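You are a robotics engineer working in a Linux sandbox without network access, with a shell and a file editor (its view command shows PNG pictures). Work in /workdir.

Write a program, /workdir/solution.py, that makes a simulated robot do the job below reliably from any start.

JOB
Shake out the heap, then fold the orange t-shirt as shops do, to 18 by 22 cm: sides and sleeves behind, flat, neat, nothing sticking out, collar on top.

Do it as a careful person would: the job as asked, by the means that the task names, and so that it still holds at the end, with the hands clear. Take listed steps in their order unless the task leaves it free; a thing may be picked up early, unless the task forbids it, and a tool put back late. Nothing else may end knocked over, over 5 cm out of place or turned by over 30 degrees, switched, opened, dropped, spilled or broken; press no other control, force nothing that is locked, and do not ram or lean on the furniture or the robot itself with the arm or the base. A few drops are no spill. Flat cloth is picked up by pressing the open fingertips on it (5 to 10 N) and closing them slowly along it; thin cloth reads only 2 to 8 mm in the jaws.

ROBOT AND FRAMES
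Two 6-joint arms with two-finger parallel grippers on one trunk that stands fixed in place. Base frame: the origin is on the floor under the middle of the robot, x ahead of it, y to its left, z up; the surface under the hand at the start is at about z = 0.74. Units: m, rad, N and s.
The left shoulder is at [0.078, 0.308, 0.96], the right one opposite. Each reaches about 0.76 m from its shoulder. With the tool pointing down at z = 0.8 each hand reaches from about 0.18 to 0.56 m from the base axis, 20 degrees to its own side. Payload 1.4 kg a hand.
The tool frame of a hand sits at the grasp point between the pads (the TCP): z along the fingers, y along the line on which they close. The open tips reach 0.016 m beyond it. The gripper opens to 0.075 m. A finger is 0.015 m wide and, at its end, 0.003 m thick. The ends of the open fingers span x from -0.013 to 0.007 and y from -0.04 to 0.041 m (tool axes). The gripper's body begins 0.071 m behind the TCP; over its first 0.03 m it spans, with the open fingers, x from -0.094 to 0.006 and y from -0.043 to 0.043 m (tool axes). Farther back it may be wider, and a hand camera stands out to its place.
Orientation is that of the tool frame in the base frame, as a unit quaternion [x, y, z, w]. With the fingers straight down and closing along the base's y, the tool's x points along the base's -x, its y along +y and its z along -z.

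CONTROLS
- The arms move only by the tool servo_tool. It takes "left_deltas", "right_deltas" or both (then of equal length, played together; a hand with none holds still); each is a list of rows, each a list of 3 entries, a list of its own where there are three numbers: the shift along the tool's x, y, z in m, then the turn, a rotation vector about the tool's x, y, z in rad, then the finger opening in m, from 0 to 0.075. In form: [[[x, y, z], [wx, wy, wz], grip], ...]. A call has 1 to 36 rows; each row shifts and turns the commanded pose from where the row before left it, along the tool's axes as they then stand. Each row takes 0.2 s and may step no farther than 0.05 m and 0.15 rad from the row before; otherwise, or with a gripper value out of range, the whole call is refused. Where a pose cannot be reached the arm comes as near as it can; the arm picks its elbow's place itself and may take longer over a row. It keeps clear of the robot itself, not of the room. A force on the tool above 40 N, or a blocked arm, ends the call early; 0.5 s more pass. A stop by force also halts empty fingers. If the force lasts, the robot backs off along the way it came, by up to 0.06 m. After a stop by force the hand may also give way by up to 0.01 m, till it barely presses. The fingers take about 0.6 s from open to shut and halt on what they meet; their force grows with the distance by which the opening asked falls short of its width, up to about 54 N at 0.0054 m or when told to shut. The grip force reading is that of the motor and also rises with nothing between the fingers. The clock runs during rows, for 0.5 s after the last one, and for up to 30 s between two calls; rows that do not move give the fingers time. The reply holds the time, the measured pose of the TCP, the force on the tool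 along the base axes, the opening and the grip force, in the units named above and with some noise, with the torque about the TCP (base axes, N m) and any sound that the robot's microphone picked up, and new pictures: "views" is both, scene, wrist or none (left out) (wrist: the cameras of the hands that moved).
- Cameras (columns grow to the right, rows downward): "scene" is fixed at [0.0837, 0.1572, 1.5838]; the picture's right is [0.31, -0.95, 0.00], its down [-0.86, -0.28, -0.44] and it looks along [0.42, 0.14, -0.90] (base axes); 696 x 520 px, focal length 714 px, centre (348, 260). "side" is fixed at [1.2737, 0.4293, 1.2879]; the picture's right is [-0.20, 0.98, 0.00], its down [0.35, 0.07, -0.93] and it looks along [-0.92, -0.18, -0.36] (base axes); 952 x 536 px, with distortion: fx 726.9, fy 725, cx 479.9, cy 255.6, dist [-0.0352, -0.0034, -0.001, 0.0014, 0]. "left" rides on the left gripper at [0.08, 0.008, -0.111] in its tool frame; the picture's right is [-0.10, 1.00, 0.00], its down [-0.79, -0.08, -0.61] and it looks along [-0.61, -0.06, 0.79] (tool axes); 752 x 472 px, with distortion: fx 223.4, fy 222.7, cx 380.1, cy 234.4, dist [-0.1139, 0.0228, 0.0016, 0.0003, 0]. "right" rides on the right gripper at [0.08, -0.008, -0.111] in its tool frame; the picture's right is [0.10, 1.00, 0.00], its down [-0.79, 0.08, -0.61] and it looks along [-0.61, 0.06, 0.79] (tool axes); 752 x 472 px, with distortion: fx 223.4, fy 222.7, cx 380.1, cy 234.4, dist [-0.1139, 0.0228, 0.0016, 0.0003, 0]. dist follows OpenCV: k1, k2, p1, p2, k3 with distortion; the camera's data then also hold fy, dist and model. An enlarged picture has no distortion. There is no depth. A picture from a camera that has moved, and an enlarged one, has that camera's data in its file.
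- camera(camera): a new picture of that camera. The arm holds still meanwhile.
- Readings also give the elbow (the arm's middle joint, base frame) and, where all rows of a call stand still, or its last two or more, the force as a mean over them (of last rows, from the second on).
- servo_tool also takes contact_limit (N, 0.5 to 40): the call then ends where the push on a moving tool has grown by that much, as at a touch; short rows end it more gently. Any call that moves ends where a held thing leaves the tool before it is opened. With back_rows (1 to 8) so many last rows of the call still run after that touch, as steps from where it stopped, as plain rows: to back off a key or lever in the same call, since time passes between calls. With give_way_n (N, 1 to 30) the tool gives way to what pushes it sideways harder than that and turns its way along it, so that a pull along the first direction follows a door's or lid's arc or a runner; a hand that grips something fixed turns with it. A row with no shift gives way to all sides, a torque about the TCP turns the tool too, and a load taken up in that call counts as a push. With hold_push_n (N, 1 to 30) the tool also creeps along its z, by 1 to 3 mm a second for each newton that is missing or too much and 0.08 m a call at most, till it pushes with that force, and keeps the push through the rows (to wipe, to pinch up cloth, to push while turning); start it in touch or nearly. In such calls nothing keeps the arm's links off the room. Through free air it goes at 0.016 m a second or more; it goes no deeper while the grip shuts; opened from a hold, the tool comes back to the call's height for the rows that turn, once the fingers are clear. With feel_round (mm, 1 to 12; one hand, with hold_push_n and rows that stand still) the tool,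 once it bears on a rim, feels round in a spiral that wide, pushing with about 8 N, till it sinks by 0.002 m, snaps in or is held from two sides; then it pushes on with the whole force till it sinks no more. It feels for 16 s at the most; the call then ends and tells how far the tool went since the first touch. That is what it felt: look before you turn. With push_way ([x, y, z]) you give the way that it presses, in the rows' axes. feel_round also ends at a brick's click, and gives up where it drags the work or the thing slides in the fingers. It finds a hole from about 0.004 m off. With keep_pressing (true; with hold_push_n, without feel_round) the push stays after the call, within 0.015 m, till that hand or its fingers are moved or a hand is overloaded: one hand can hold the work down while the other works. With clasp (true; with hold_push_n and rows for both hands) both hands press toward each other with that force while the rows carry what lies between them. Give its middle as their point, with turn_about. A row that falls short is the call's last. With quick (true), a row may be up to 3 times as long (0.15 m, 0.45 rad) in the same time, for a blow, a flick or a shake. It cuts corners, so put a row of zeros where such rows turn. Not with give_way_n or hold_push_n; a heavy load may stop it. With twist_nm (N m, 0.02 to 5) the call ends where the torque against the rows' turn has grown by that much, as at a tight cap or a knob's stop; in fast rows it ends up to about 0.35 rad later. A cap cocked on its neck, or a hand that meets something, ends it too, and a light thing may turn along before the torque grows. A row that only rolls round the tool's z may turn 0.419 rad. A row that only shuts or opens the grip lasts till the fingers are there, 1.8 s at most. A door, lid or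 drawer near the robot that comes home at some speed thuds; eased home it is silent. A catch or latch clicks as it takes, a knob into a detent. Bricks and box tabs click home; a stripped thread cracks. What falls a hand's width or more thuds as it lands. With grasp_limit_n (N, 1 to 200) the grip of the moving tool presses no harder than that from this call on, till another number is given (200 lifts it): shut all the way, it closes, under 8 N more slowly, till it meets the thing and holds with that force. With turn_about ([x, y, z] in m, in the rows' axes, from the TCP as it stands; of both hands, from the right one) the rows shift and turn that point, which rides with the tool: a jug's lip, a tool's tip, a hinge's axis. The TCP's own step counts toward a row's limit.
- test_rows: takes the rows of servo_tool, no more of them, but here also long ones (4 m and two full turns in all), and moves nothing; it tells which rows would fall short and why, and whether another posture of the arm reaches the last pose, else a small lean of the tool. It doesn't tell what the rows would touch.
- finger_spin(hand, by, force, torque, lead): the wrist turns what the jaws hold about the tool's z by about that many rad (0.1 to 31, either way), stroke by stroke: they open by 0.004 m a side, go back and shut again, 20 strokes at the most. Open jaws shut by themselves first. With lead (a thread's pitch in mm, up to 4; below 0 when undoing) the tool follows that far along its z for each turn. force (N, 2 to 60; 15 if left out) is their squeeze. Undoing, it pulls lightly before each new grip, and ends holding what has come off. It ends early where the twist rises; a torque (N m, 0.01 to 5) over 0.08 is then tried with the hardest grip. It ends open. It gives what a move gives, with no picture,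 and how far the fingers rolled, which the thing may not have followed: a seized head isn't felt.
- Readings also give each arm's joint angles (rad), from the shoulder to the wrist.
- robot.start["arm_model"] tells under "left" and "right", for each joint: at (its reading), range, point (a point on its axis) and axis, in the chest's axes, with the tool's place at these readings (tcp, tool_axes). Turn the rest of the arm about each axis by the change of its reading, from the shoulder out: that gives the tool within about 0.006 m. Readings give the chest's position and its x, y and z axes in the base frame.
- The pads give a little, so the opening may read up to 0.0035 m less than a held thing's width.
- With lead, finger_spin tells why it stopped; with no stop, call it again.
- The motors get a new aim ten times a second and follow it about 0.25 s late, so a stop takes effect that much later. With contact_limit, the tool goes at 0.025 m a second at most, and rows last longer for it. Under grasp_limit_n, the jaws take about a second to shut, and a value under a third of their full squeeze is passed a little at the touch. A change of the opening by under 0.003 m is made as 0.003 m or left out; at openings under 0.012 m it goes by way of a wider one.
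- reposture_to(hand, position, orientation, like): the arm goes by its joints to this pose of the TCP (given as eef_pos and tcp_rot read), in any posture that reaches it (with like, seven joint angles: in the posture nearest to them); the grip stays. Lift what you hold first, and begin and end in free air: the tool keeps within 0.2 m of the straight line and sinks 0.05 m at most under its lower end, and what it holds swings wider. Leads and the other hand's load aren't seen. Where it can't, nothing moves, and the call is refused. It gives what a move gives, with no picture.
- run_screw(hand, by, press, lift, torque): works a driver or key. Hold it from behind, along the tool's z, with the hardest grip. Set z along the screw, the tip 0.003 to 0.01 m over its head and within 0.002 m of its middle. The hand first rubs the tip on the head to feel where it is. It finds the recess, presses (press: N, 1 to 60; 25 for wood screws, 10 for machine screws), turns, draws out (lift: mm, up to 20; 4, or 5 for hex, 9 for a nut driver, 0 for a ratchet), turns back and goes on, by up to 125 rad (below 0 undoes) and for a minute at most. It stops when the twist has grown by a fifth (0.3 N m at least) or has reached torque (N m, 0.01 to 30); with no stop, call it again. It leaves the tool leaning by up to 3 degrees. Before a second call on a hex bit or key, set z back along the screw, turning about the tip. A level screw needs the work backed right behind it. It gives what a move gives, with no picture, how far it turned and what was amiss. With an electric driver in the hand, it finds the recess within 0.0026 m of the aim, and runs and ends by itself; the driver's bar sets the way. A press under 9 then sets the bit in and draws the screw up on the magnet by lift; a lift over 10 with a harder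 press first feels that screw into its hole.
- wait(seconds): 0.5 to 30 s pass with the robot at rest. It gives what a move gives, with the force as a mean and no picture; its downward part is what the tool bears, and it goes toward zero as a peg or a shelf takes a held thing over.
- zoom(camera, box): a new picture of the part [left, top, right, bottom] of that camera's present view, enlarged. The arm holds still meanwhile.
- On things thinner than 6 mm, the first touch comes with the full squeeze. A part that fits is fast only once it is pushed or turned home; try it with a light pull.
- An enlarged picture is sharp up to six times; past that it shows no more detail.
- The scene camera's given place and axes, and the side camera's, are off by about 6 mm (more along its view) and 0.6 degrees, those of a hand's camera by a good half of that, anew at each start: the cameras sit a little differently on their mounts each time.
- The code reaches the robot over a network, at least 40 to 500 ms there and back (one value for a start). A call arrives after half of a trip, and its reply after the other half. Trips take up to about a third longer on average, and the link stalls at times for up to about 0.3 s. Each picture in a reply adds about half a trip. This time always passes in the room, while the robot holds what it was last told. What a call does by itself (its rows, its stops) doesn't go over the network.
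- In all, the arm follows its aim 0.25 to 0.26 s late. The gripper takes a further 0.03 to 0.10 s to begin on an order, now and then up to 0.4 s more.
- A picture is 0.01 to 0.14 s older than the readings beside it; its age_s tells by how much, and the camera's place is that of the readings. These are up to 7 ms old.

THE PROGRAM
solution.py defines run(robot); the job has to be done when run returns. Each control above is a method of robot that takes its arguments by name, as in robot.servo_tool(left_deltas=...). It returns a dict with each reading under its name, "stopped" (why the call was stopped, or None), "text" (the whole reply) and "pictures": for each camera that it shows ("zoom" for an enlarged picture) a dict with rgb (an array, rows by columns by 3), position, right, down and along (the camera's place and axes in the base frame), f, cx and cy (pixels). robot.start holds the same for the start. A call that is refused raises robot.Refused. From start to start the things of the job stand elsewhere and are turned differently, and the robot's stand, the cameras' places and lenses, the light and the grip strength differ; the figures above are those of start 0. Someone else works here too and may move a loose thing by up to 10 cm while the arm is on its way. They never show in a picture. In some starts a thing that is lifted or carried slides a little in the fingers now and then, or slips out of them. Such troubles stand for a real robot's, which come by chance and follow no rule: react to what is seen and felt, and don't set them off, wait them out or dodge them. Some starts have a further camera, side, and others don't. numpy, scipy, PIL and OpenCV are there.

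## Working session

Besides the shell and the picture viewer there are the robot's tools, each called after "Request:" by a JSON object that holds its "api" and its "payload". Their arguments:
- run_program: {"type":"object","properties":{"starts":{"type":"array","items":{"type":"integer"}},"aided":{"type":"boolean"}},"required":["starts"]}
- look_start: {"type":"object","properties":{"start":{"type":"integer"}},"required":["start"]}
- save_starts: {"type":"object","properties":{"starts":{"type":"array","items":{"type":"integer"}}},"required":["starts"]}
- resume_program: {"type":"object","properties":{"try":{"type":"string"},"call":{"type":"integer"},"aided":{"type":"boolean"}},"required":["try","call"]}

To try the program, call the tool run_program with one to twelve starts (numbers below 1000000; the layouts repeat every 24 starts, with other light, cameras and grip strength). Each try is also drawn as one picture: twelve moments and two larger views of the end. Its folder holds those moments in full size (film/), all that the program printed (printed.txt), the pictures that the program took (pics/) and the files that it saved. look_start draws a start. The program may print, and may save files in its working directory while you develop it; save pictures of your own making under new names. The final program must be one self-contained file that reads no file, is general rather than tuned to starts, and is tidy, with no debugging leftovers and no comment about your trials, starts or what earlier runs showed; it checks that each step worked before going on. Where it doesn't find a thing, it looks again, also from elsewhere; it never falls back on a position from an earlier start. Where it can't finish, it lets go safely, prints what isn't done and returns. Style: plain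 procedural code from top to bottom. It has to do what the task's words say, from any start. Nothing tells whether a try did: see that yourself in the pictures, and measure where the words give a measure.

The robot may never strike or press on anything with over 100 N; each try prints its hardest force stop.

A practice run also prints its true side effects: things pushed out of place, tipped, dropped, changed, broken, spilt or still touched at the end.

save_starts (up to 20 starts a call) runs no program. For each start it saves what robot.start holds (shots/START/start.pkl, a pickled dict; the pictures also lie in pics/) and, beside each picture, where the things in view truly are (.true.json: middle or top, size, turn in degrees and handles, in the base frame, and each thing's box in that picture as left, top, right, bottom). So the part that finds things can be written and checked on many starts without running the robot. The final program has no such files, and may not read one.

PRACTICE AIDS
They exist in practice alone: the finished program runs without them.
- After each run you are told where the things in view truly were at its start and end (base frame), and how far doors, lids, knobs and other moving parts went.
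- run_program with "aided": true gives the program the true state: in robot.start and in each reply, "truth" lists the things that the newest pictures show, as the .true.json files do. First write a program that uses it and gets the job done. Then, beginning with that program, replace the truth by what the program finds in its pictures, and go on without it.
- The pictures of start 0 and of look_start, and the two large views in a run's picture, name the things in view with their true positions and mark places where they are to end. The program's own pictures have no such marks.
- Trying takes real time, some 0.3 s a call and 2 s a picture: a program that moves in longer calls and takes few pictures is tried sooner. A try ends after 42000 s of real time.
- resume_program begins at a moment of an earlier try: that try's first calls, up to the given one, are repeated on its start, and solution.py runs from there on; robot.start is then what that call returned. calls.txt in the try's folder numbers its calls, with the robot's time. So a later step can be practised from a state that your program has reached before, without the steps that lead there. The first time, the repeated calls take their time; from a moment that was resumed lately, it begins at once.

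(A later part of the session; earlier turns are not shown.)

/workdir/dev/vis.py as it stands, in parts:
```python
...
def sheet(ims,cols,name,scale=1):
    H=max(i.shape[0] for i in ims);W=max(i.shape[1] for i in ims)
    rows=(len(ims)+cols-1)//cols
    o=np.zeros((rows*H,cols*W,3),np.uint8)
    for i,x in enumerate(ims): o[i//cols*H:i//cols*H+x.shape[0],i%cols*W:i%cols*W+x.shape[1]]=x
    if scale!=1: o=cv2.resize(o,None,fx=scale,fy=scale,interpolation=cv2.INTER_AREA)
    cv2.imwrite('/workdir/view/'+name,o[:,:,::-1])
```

```bash
cd /workdir/runs; for n in 24 25 26 27 28 29 30 31 32 33 34 35; do echo "$n: $(grep -hE 'SETBACK' 008_start$n/log.txt | cut -c1-70 | tr '\n' ';')"; done; cut -c1-150 008_start30/log.txt | grep -vE 'holds|agreed' | head -70; cat > ../dev/sn.py <<'E'
import sys,glob,cv2,numpy as np
from vis import sheet
# usage: sn.py out cols scale pattern...
ims=[]
for pat in sys.argv[4:]:
    for f in sorted(glob.glob('/workdir/runs/'+pat)):
        im=cv2.imread(f)[:,:,::-1].copy()
        if 'snaps' in f:
            im=np.ascontiguousarray(im[30:385,60:580]); cv2.putText(im,f.split('/')[3].split('start')[1]+' '+f.split('/')[-1][:-4],(5,20),0,0.7,(255,255,0),2)
        ims.append(im)
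sheet(ims,int(sys.argv[2]),sys.argv[1],float(sys.argv[3]))
E
cd ../dev; python sn.py a.png 4 0.85 '008_start30/snaps/*'
```

```text
24: [11 t40.2] SETBACK a hand fell short of its aim;[15 t50.0] SETBACK left hand is empty;
25: [9 t27.1] SETBACK out of reach;[13 t35.8] SETBACK left hand is empty;
26: [9 t27.5] SETBACK out of reach;[13 t36.6] SETBACK left hand is empty;
27: [9 t28.6] SETBACK no cloth where it was expected;[20 t58.1] SETBACK a hand fell short of its aim;
28: [9 t31.8] SETBACK no cloth where it was expected;[13 t40.5] SETBACK left hand is empty;
29: [34 t83.8] SETBACK left hand is empty;
30: [75 t162.2] SETBACK a hand fell short of its aim;
31: [11 t34.8] SETBACK a hand fell short of its aim;[15 t44.8] SETBACK left hand is empty;
32: [11 t33.0] SETBACK a hand fell short of its aim;[15 t43.3] SETBACK left hand is empty;
33: [35 t78.0] SETBACK a hand fell short of its aim;[39 t88.3] SETBACK a hand fell short of its aim;[41 t92.6] SETBACK a hand fell short of its aim;
34: [37 t97.7] SETBACK left hand is empty;[68 t165.6] SETBACK left hand is empty;
35: [9 t30.2] SETBACK out of reach;[13 t40.5] SETBACK left hand is empty;
[0 t0] 0 {'gap': 0.045, 'inset': 0.002, 'depth': 0.012, 'still': False} 0.015
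[2 t6.1] survey [np.float64(278.0), np.float64(116.0), np.float64(0.0), np.float64(285.0), np.float64(305.0), np.float64(51.0), np.float64(299.0)]
[4 t16.7] heap [0.361 0.326] 0.0048 [0.8, -0.2, 0.7]
[9 t30.1] line1 [('scene', None), ('right', np.float64(28.0)), ('left', np.float64(101.0))] open 0.22 area 0.0324 top 0.804 [[0.267, 0.321, 0.763], [0
[9 t30.1] tail1 right [0.261 0.262] [ 0.963 -0.271] heading [74.286 85.746] tilt 0.49 extra 0.0
[10 t33.4]   refine no cloth where it was expected
[11 t35.0]   pressed [('right', array([ 5.167, 12.293, 29.689]), np.float64(0.7644), [-0.6, -1.4, 4.6])]
[12 t36.9]   closed [('right', 0.0042, 60.2)]
[16 t48.0] line2 [('scene', None), ('left', np.float64(77.0))] open 0.3 area 0.0428 top 0.882 [[0.309, 0.015, 0.742], [0.431, 0.052, 0.742], [0.231, 0
[16 t48.0] tail2 left [0.315 0.14 ] [0.477 0.879] heading [331.487 -28.513] tilt 0.03 extra 0.0
[17 t51.7]   refine [ 7.667 -2.   ]
[18 t53.1]   pressed [('left', array([ 0.801,  0.153, 18.139]), np.float64(0.7601), [-1.0, 4.4, 14.0])]
[19 t54.8]   closed [('left', 0.0042, 60.4)]
[21 t59.2]   stretch 0.369 0.3659 [-0.2, -1.5, -0.1] [-0.5, 0.9, -0.7] 0.0042 0.0039
[22 t60.3]   stretch 0.394 0.3868 [0.2, -2.0, 0.1] [-1.7, -0.4, -4.5] 0.0042 0.0039
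[23 t61.1]   stretch 0.419 0.4048 [0.9, -2.9, 2.5] [-0.5, 3.2, 0.6] 0.0042 0.0039
[24 t62.0]   stretch 0.444 0.4198 [-0.3, -5.1, 1.1] [-0.4, 4.0, 2.4] 0.0042 0.0039
[25 t62.9]   stretch 0.469 0.4326 [0.7, -6.5, -1.8] [1.5, 5.8, 1.5] 0.0042 0.0039
[28 t68.3] pair -1 3 0.42261102621176916 [[0.359, 0.131, 0.75], [0.516, 0.27, 0.76], [0.392, 0.368, 0.741], [0.451, -0.071, 0.862], [0.395, 0.131, 0.7
[30 t70.9] regrasp left [0.396 0.383] [-0.537  0.844] heading [392.46  32.46] tilt 0.03 extra 0.0
[31 t75.2]   refine no cloth where it was expected
[32 t76.6]   pressed [('left', array([ 2.863, -0.621, 15.051]), np.float64(0.7571), [-1.4, 1.1, 7.4])]
[33 t77.9]   closed [('left', 0.0015, 60.0)]
[35 t83.5]   stretch 0.445 0.4416 [-2.1, -2.0, -2.8] [1.2, 2.9, 4.1] 0.0009 0.0039
[36 t84.4]   stretch 0.47 0.4663 [0.2, -1.1, -3.0] [-0.2, 2.2, 1.8] 0.0009 0.0039
[37 t85.2]   stretch 0.495 0.4899 [-0.2, -2.1, -0.8] [0.9, 2.7, 4.0] 0.0009 0.0039
[38 t86.1]   stretch 0.52 0.513 [0.9, -1.5, 0.2] [0.3, 1.6, 1.9] 0.0009 0.0039
[39 t87.0]   stretch 0.545 0.5288 [1.1, -2.4, 3.5] [-0.3, 2.3, -0.2] 0.0009 0.0039
[40 t87.8]   stretch 0.57 0.5433 [0.6, -4.2, 2.7] [1.6, 4.0, 3.1] 0.0009 0.0039
[41 t88.7]   stretch 0.595 0.5546 [0.9, -5.7, 0.6] [1.4, 6.0, 2.1] 0.0009 0.0039
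[44 t94.3] pair 2 3 0.5446085556498385 [[0.292, -0.109, 0.742], [0.304, 0.183, 0.746], [0.456, 0.314, 0.856], [0.45, -0.194, 0.864], [0.437, 0.052, 0.
[46 t96.8] regrasp right [0.302 0.178] [-0.622  0.783] heading [398.438  38.438] tilt 0.23 extra 0.0
[47 t99.9]   refine [ 6.    19.667]
[48 t101.5]   pressed [('right', array([ 2.676,  4.921, 21.383]), np.float64(0.7656), [3.3, 4.0, 5.9])]
[49 t102.8]   closed [('right', 0.003, 60.4)]
[51 t106.7]   stretch 0.239 0.235 [-1.2, -0.8, -3.8] [0.9, 4.3, 3.9] 0.0009 0.003
[52 t107.6]   stretch 0.264 0.2604 [2.4, -1.1, 3.4] [1.8, 2.8, 2.8] 0.0009 0.003
[53 t108.4]   stretch 0.289 0.2848 [-2.2, -2.1, -3.2] [1.8, 2.7, 3.5] 0.0009 0.003
[54 t109.3]   stretch 0.314 0.3057 [1.8, -1.1, 3.1] [1.1, 3.8, 3.0] 0.0009 0.003
[55 t110.2]   stretch 0.339 0.32 [-0.2, -2.8, 1.2] [2.5, 5.2, 3.2] 0.0009 0.003
[56 t111.3]   stretch 0.364 0.333 [0.5, -3.2, 4.3] [1.5, 4.8, 0.4] 0.0009 0.003
[61 t124.5] open [('scene', None), ('right', np.float64(7.0)), ('left', np.float64(96.0))] open 0.84 area 0.1298 top 0.78 [[0.515, 0.196, 0.742], [0.2
[61 t124.5] near right [0.228 0.225] [-0.991  0.137] heading [442.139  82.139] tilt 0.36 extra 0.0
[61 t124.5] near left [0.185 0.517] [-0.991  0.137] heading [442.139  82.139] tilt 0.03 extra 0.0
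[63 t132.0]   pressed [('right', array([ 3.909, 10.555, 29.062]), np.float64(0.766), [-2.4, -8.4, 7.6]), ('left', array([ 2.004,  0.616, 14.943]), np.
[64 t133.9]   closed [('right', 0.0021, 59.9), ('left', 0.0039, 59.6)]
[64 t133.9]   fold right [0.272 0.219] flap 0.009894452701864898
[64 t133.9]   fold left [0.229 0.511] flap 0.09281558962245945
[67 t143.5] near [('scene', None), ('right', np.float64(11.0)), ('left', np.float64(80.0))] open 0.69 area 0.1045 top 0.778 [[0.509, 0.188, 0.742], [0
[67 t143.5] fars left [0.613 0.37 ] [ 0.991 -0.137] heading [262.139 -97.861] tilt 0.09 extra 0.0
[69 t148.9]   pressed [('left', array([ 1.864,  2.875, 21.005]), np.float64(0.7573), [1.6, -0.6, 7.7])]
[70 t150.0]   closed [('left', 0.0021, 60.5)]
[70 t150.0]   fold left [0.569 0.376] flap 0.08322622251392708
[73 t157.0] fars [('scene', None), ('right', np.float64(13.0)), ('left', np.float64(88.0))] open 0.55 area 0.0843 top 0.782 [[0.509, 0.188, 0.742], [0
[73 t157.0] farh left [0.511 0.206] [ 0.991 -0.137] heading [262.139 -97.861] tilt 0.03 extra 0.0
[75 t162.2] SETBACK a hand fell short of its aim
[77 t166.8] setback [('scene', None), ('right', np.float64(18.0)), ('left', np.float64(82.0))] open 0.55 area 0.0847 top 0.782 [[0.509, 0.188, 0.742],
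```

View /workdir/view/a.png

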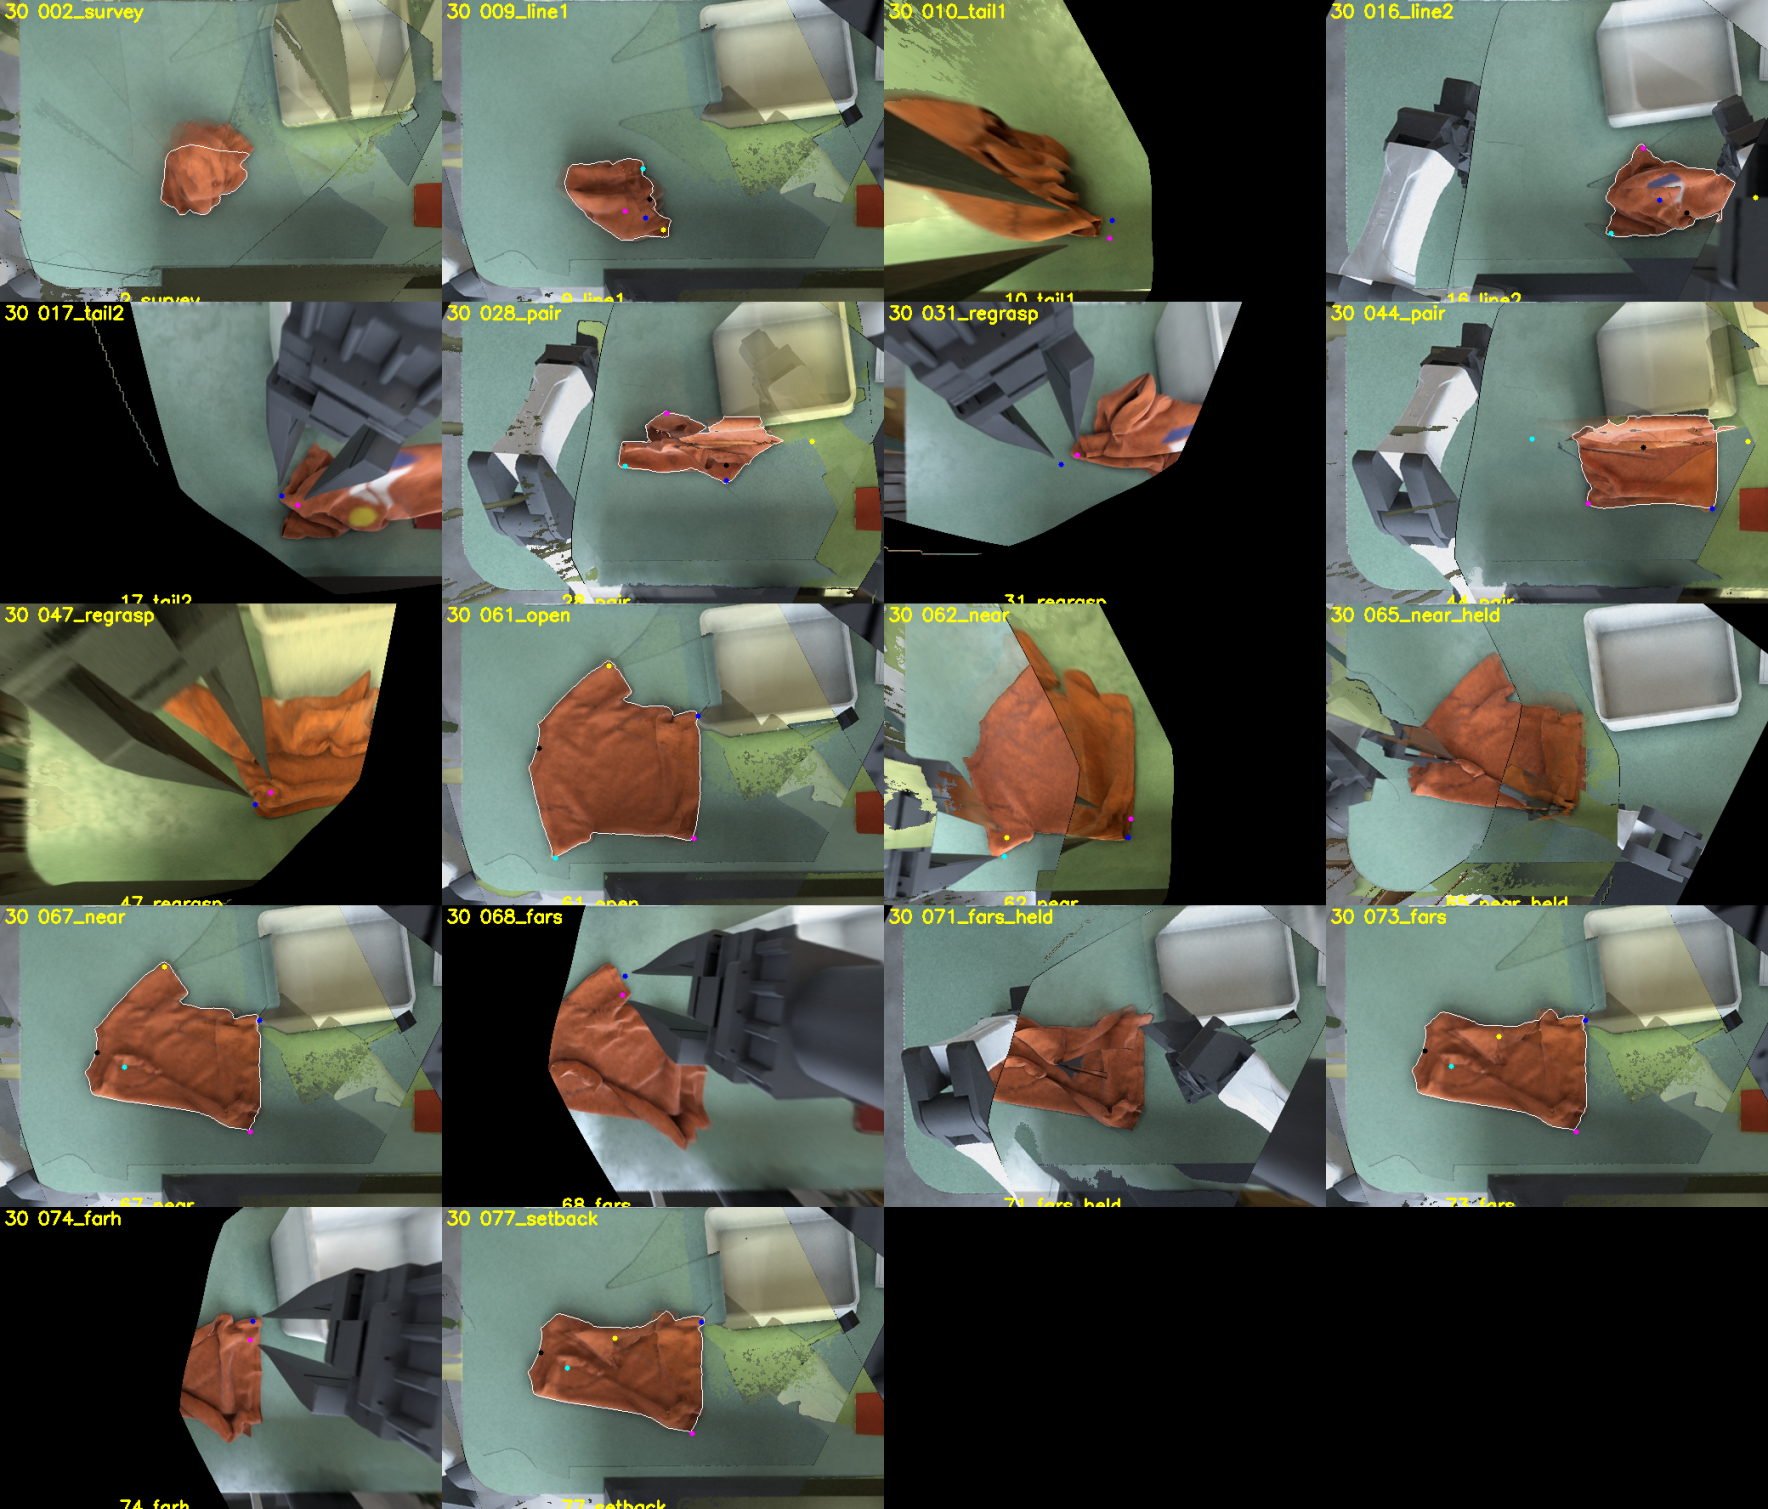

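```bash
cd /workdir; ls; ls dev runs; cat dev/core.py
```

```text
dev
pics
runs
shots
solution.py
start0
view
dev:
ba1.pkl
ba11.pkl
ba16.pkl
ba2.pkl
ba20.pkl
ba3.pkl
ba6.pkl
ba7.pkl
c1.py
c2.py
c3.py
c3_1.txt
c3_11.txt
c3_16.txt
c3_20.txt
c3_3.txt
c3_6.txt
c3_7.txt
c4.py
c5.py
calib0.py
core.py
devlog.py
exp2.py
exp3.py
exp4.py
exp5.py
kin.py
lib0.py
mock.py
sn.py
t1.py
vis.py

runs:
002_start1
004_start0
005_start0
005_start1
005_start2
006_start2
007_start1
007_start11
007_start16
007_start2
007_start20
007_start3
007_start6
007_start7
008_start24
008_start25
008_start26
008_start27
008_start28
008_start29
008_start30
008_start31
008_start32
008_start33
008_start34
008_start35
"""Shakes out a heaped t-shirt and folds it as shops do. Lengths are in m, in the base frame."""
import cv2
import numpy as np
from scipy.spatial.transform import Rotation

HANDS = ("left", "right")
ARM_BASE = {"left": np.array([0.06, 0.3]), "right": np.array([0.06, -0.3])}
TABLE = 0.74
FINGERTIP = 0.016
UP = np.array([0.0, 0.0, 1.0])

CELL = 0.002
GRID_ORIGIN = np.array([0.04, -0.40])
GRID_SHAPE = (400, 660)
GRID = GRID_ORIGIN + CELL * np.stack(np.indices(GRID_SHAPE), -1)

aim = {}      # hand -> the commanded position, orientation and opening
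reading = {}  # the newest readings
droop = {}    # hand -> how far it truly is turned from its reading, in the wrist's axes
table = {}    # the map of the table's speckle, and where the table is free


class Setback(Exception):
    """A step did not work; the shirt has to be looked at and taken up anew."""


def unit(vector):
    return vector / np.linalg.norm(vector)


def direction(angle):
    return np.array([np.cos(angle), np.sin(angle)])


def angle_of(vector):
    return np.arctan2(vector[1], vector[0])


def turn(vector):
    return Rotation.from_rotvec(vector).as_matrix()


def at(xy, z):
    return np.array([xy[0], xy[1], z])


# ---------------------------------------------------------------- arms

def facing(heading, tilt=0.0):
    """Fingers down, closing across the heading, their tips tilted toward it."""
    return Rotation.from_euler("ZY", [heading, np.pi - tilt]).as_matrix()


def wrist_angles(hand, position, orientation):
    """The tool's pitch in the arm's plane, its lean out of that plane, and its roll."""
    x, y, z = orientation.T
    out = at(unit((position - 0.166 * z - 0.044 * x)[:2] - ARM_BASE[hand]), 0)
    pitch = np.arctan2(z @ out, -z[2])
    back = -out * np.cos(pitch) - UP * np.sin(pitch)
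    return np.array([pitch, np.arcsin(z @ np.cross(UP, out)), np.arctan2(-back @ y, back @ x)])


def tool_axes(hand, position, pitch, lean, roll):
    """The orientation that these wrist angles give at this position."""
    span = position[:2] - ARM_BASE[hand]
    aside = 0.166 * np.sin(lean) + 0.044 * np.sin(roll) * np.cos(lean)
    azimuth = angle_of(span) - np.arcsin(np.clip(aside / np.linalg.norm(span), -1, 1))
    return Rotation.from_euler("ZY", [azimuth, np.pi - pitch]).as_matrix() @ \
        Rotation.from_euler("XZ", [-lean, roll]).as_matrix()


def reach_margin(hand, position, pitch, lean, roll):
    """Above zero where the arm reaches the pose; the pitch may be an array."""
    aside = 0.166 * np.sin(lean) + 0.044 * np.sin(roll) * np.cos(lean)
    along = 0.074 + 0.166 * np.cos(lean) - 0.044 * np.sin(roll) * np.sin(lean)
    back = 0.044 * np.cos(roll)
    radius = np.sqrt(max(np.sum((position[:2] - ARM_BASE[hand]) ** 2) - aside ** 2, 0))
    out = radius - along * np.sin(pitch) + back * np.cos(pitch) - 0.02
    up = position[2] + along * np.cos(pitch) + back * np.sin(pitch) - 0.96
    stretch = np.hypot(out, up)
    upper, fore, d = 0.264, 0.2522, np.clip(stretch, 0.02, 0.516)
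    shoulder = np.arctan2(out, up) - np.arccos((upper ** 2 + d ** 2 - fore ** 2) / (2 * upper * d))
    elbow = np.pi + 0.24 - np.arccos((upper ** 2 + fore ** 2 - d ** 2) / (2 * upper * fore))
    wrist = np.pi - pitch - shoulder - elbow
    return np.min([(0.504 - stretch) * 10, 1.49 - abs(wrist), 3.0 - elbow, 2.0 - shoulder, shoulder + 1.45], 0)


def reachable(hand, position, angles):
    """These wrist angles, with the pitch changed as little as the arm needs to get there."""
    pitches = angles[0] + np.array(sorted(np.arange(-95, 96) * 0.02, key=abs))
    margins = reach_margin(hand, position, pitches, *angles[1:])
    return np.array([pitches[np.argmax(np.minimum(margins, 0))], angles[1], np.clip(angles[2], -2.0, 2.0)])


def path_to(hand, start, goal, fractions):
    """Reachable poses along the straight line from one aim to the next."""
    first = wrist_angles(hand, *start[:2])
    last = reachable(hand, goal[0], wrist_angles(hand, *goal[:2]))
    poses = []
    for f in fractions:
        position = start[0] + f * (goal[0] - start[0])
        angles = reachable(hand, position, first + f * (last - first))
        poses.append((position, tool_axes(hand, position, *angles), start[2] + f * (goal[2] - start[2])))
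    return poses


def rows_through(poses):
    """The rows of servo_tool that lead through these poses."""
    return [[(a[1].T @ (b[0] - a[0])).tolist(), Rotation.from_matrix(a[1].T @ b[1]).as_rotvec().tolist(),
             float(np.clip(b[2], 0, 0.075))] for a, b in zip(poses, poses[1:])]


def to(position=None, orientation=None, opening=None):
    """A hand's next aim; what is left out stays."""
    return None if position is None else np.array(position, float), orientation, opening


def take_readings(reply):
    reading.update({key: value for key, value in reply.items() if key != "pictures"})


def measured(hand):
    return np.array(reading[hand + "_eef_pos"]), Rotation.from_quat(reading[hand + "_tcp_rot"]).as_matrix()


def move(robot, *waypoints, step=0.048, views="none", **options):
    """Moves through waypoints, each {hand: to(...)}, and gives the last reply's pictures."""
    hands = [hand for hand in HANDS if any(hand in waypoint for waypoint in waypoints)]
    poses = {hand: [aim[hand]] for hand in hands}
    for waypoint in waypoints:
        starts = {hand: poses[hand][-1] for hand in hands}
        goals = {hand: [old if new is None else new for old, new in zip(starts[hand], waypoint.get(hand, to()))]
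                 for hand in hands}
        count = max(1, *(int(np.linalg.norm(goals[h][0] - starts[h][0]) / step + 0.99) for h in hands))
        for _ in range(8):
            legs = {h: path_to(h, starts[h], goals[h], np.arange(1, count + 1) / count) for h in hands}
            widest = max(np.linalg.norm(row[1]) for h in hands for row in rows_through([starts[h]] + legs[h]))
            if widest < 0.148:
                break
            count = int(count * min(widest / 0.145, 4) + 1)
        for hand in hands:
            poses[hand] += legs[hand]
    rows = {hand: rows_through(poses[hand]) for hand in hands}
    total = len(rows[hands[0]])
    for first in range(0, total, 36):
        last = min(first + 36, total)
        reply = robot.servo_tool(views=views if last == total else "none", **options,
                                 **{hand + "_deltas": rows[hand][first:last] for hand in hands})
        take_readings(reply)
        aim.update({hand: poses[hand][last] for hand in hands})
        astray = max(np.linalg.norm(measured(hand)[0] - aim[hand][0]) for hand in hands)
        if reply["stopped"] or astray > 0.04:
            aim.update({hand: measured(hand) + aim[hand][2:] for hand in hands})
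            raise Setback(reply["stopped"] or "a hand fell short of its aim")
    return reply["pictures"]


# ---------------------------------------------------------------- pictures

def project(view, points):
    """The pixels at which a view shows these points; far outside it for points that it can't show."""
    local = (points - view["position"]).astype(np.float32) @ view["axes"].astype(np.float32)
    depth = np.maximum(local[..., 2], 1e-3)
    x, y = local[..., 0] / depth, local[..., 1] / depth
    r2 = np.minimum(x * x + y * y, 6)
    k1, k2, p1, p2, k3 = map(float, view.get("dist", np.zeros(5)))
    radial = 1 + r2 * (k1 + r2 * (k2 + r2 * k3))
    u = view["cx"] + view["f"] * (x * radial + 2 * p1 * x * y + p2 * (r2 + 2 * x * x))
    v = view["cy"] + view.get("fy", view["f"]) * (y * radial + p1 * (r2 + 2 * y * y) + 2 * p2 * x * y)
    return np.stack([np.where(r2 < 6, u, -1e3), v], -1) - 0.5


def place_view(view, error):
    """Puts a view's camera where it truly is: turned about its pivot and shifted by the six errors."""
    rotation = turn(error[:3])
    view["error"] = error
    view["axes"] = rotation @ view["read_axes"]
    view["position"] = view["pivot"] + rotation @ (view["read_position"] - view["pivot"]) + error[3:]


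def new_view(camera, picture):
    """A picture with its camera's place as far as it is known so far."""
    view = dict(picture, camera=camera, read_position=np.array(picture["position"]),
                read_axes=np.array([picture[key] for key in ("right", "down", "along")]).T)
    if camera in HANDS:
        view["pivot"], orientation = measured(camera)
        view["wrist"] = wrist_axes(camera, view["pivot"], orientation)
        view["doubt"] = np.array([0.06] * 3 + [0.005] * 3)
        place_view(view, np.r_[view["wrist"] @ droop[camera], 0, 0, 0])
    else:
        view["pivot"] = view["read_position"]
        view["doubt"] = np.array([0.01] * 3 + [0.007] * 3)
        place_view(view, table.get("scene_error", np.zeros(6)))
    return view


def wrist_axes(hand, position, orientation):
    """The tool's axes without its roll."""
    return orientation @ turn([0, 0, -wrist_angles(hand, position, orientation)[2]])


def from_above(view, height=0.0):
    """The view's picture laid on the grid, for things of this height."""
    coarse = GRID[1::4, 1::4] + CELL / 2
    pixels = project(view, np.dstack([coarse, np.full(coarse.shape[:2], TABLE + height)]))
    pixels = cv2.resize(pixels.astype(np.float32), GRID_SHAPE[::-1])
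    return cv2.remap(view["rgb"], pixels, None, cv2.INTER_LINEAR)


def disc(radius):
    return cv2.getStructuringElement(cv2.MORPH_ELLIPSE, (2 * round(radius / CELL) + 1,) * 2)


def shaped(mask, operation, radius):
    return cv2.morphologyEx(mask.astype(np.uint8), operation, disc(radius)) > 0


def colours(image):
    """Masks of the green table and of the orange cloth."""
    red, green, blue = cv2.split(np.log(cv2.GaussianBlur(image, (0, 0), 0.7).astype(np.float32) + 3))
    magenta, warmth = red + blue - 2 * green, red - blue
    bare = (magenta < -0.14) & (warmth < 0.3) & (green > 3.3)
    cast = np.median(warmth[bare][::20]) if bare.sum() > 500 else 0.0
    return bare, (warmth - cast > 0.45) & (magenta < 0.5) & (magenta > -0.25) & (red > 3.3)


def speckle(view):
    """The table's fine texture in this view, and how much each cell of it is worth."""
    image = from_above(view)
    bare = shaped(shaped(colours(image)[0], cv2.MORPH_CLOSE, 0.002), cv2.MORPH_ERODE, 0.006).astype(np.float32)
    light = np.log(image.sum(2, dtype=np.float32) + 10)
    ground = cv2.GaussianBlur(light * bare, (0, 0), 3) / (cv2.GaussianBlur(bare, (0, 0), 3) + 1e-6)
    texture = np.clip(cv2.GaussianBlur(light, (0, 0), 0.8) - ground, -0.03, 0.03) * bare
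    height = view["position"][2] - TABLE
    pixel = (np.sum((GRID - view["position"][:2]) ** 2, -1) + height ** 2) / height / view["f"]
    return texture, (bare * (pixel < 0.006) / (1 + (pixel / CELL) ** 4)).astype(np.float32)


def matches(first, second, search):
    """Pairs of points at which two speckle maps show the same spot of the table."""
    half, reach = 14, round(search / CELL)
    cover = [cv2.blur((worth > 0).astype(np.float32), (2 * half + 1,) * 2) for _, worth in (first, second)]
    edge, pairs = half + reach, []
    spots = np.argwhere(((cover[0] > 0.9) & (cover[1] > 0.7))[edge:-edge:14, edge:-edge:14]) * 14 + edge
    for i, j in spots[::len(spots) // 120 + 1]:
        score = cv2.matchTemplate(second[0][i - edge:i + edge + 1, j - edge:j + edge + 1],
                                  first[0][i - half:i + half + 1, j - half:j + half + 1], cv2.TM_CCOEFF_NORMED)
        _, best, _, (b, a) = cv2.minMaxLoc(score)
        if best > 0.28 + 3 * search and 0 < a < 2 * reach and 0 < b < 2 * reach:
            before, after = score[[a - 1, a], [b, b - 1]], score[[a + 1, a], [b, b + 1]]
            peak = (after - before) / (2 * (2 * best - before - after) + 1e-9)
            pairs.append([GRID[i, j], GRID[i, j] + CELL * (peak + (a - reach, b - reach))])
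    return np.array(pairs).reshape(-1, 2, 2)


def on_table(view, rays):
    """Where rays of a view meet the table, and how these points move with its six errors."""
    rays = rays @ view["axes"].T
    points = view["position"] + rays * (TABLE - view["position"][2]) / rays[:, 2:]
    arms = points - view["pivot"] - view["error"][3:]
    motion = np.stack([np.cross(axis, arms) for axis in np.eye(3)] + [arms * 0 + axis for axis in np.eye(3)], -1)
    return points[:, :2], motion[:, :2] - (rays[:, :2] / rays[:, 2:])[..., None] * motion[:, 2:]


def rays_to(view, points):
    return (np.c_[points, np.full(len(points), TABLE)] - view["position"]) @ view["axes"]


def align(views, search):
    """Corrects the cameras' places so that the table's speckle agrees with the map, or else among the views."""
    maps = [speckle(view) for view in views]
    if "texture" in table:
        known = (table["texture"] / (table["worth"] + 1e-6), table["worth"])
        links = [(a, None, matches(maps[a], known, search)) for a in range(len(views))]
    else:
        links = [(a, b, matches(maps[a], maps[b], search)) for a in range(len(views)) for b in range(a)]
    links = [(a, b, rays_to(views[a], pairs[:, 0]), pairs[:, 1] if b is None else rays_to(views[b], pairs[:, 1]))
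             for a, b, pairs in links if len(pairs) > 4]
    prior = np.concatenate([view["doubt"] for view in views]) ** -2.0
    for tolerance in np.geomspace(search / 2, 0.001, 8):
        normal, gradient = np.diag(prior), prior * np.concatenate([view["error"] for view in views])
        agreed = np.zeros(len(views))
        for a, b, rays, other in links:
            slope = np.zeros((len(rays), 2, len(views), 6))
            points, slope[:, :, a] = on_table(views[a], rays)
            if b is not None:
                other, motion = on_table(views[b], other)
                slope[:, :, b] = -motion
            gaps = points - other
            trust = 1 / (1 + np.sum(gaps ** 2, 1) / tolerance ** 2)
            agreed[[a, a if b is None else b]] += np.sum(trust > 0.3)
            slope = slope.reshape(gaps.size, -1)
            weighted = slope.T * np.repeat(trust, 2) / 0.002 ** 2
            normal, gradient = normal + weighted @ slope, gradient + weighted @ gaps.ravel()
        for view, change in zip(views, np.linalg.solve(normal, gradient).reshape(-1, 6)):
            place_view(view, view["error"] - change)
    for view, count in zip(views, agreed):
        view["agreed"] = count


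def remember(view):
    """Adds an aligned view to the map of the table and to what is known of its camera."""
    texture, worth = speckle(view)
    table["texture"] = table.get("texture", 0) + texture * worth
    table["worth"] = table.get("worth", 0) + worth
    if view["camera"] in HANDS:
        droop[view["camera"]] = view["wrist"].T @ view["error"][:3]
    else:
        table["scene_error"] = view["error"]


def views_of(pictures):
    """The pictures of a reply, each with its camera's true place."""
    views = []
    for camera, picture in pictures.items():
        view = new_view(camera, picture)
        if camera in HANDS:
            guess = view["error"]
            align([view], 0.02)
            if view["agreed"] >= 8:
                remember(view)
            else:
                place_view(view, guess)
        views.append(view)
    return views


def shirt_mask(views, height=0.002):
    """The shirt's outline from above: what some view shows orange and none shows bare, its print filled in."""
    seen = [colours(from_above(view, height)) for view in views]
    bare = np.any([shaped(masks[0], cv2.MORPH_OPEN, 0.002) for masks in seen], 0)
    cloth = np.any([masks[1] for masks in seen], 0) & ~bare & table["top"]
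    outlines = cv2.findContours(shaped(cloth, cv2.MORPH_OPEN, 0.002).astype(np.uint8), cv2.RETR_EXTERNAL,
                                cv2.CHAIN_APPROX_SIMPLE)[0]
    mask = np.zeros(GRID_SHAPE, np.uint8)
    if outlines:
        cv2.drawContours(mask, [max(outlines, key=cv2.contourArea)], 0, 1, -1)
    return (mask > 0) & ~bare


def chart_table(views):
    """Aligns the first views with each other and notes where the table is, and where it is free."""
    for search in (0.05, 0.014, 0.008):
        align(views, search)
    for view in views:
        remember(view)
    bare = shaped(np.any([colours(from_above(view))[0] for view in views], 0), cv2.MORPH_OPEN, 0.01)
    hull = cv2.convexHull(cv2.findNonZero((table["worth"] > 0.05).astype(np.uint8)))
    table["top"] = shaped(cv2.fillConvexPoly(np.zeros(GRID_SHAPE, np.uint8), hull, 1), cv2.MORPH_DILATE, 0.02)
    table["free"] = shaped(bare | shirt_mask(views), cv2.MORPH_CLOSE, 0.03)
```

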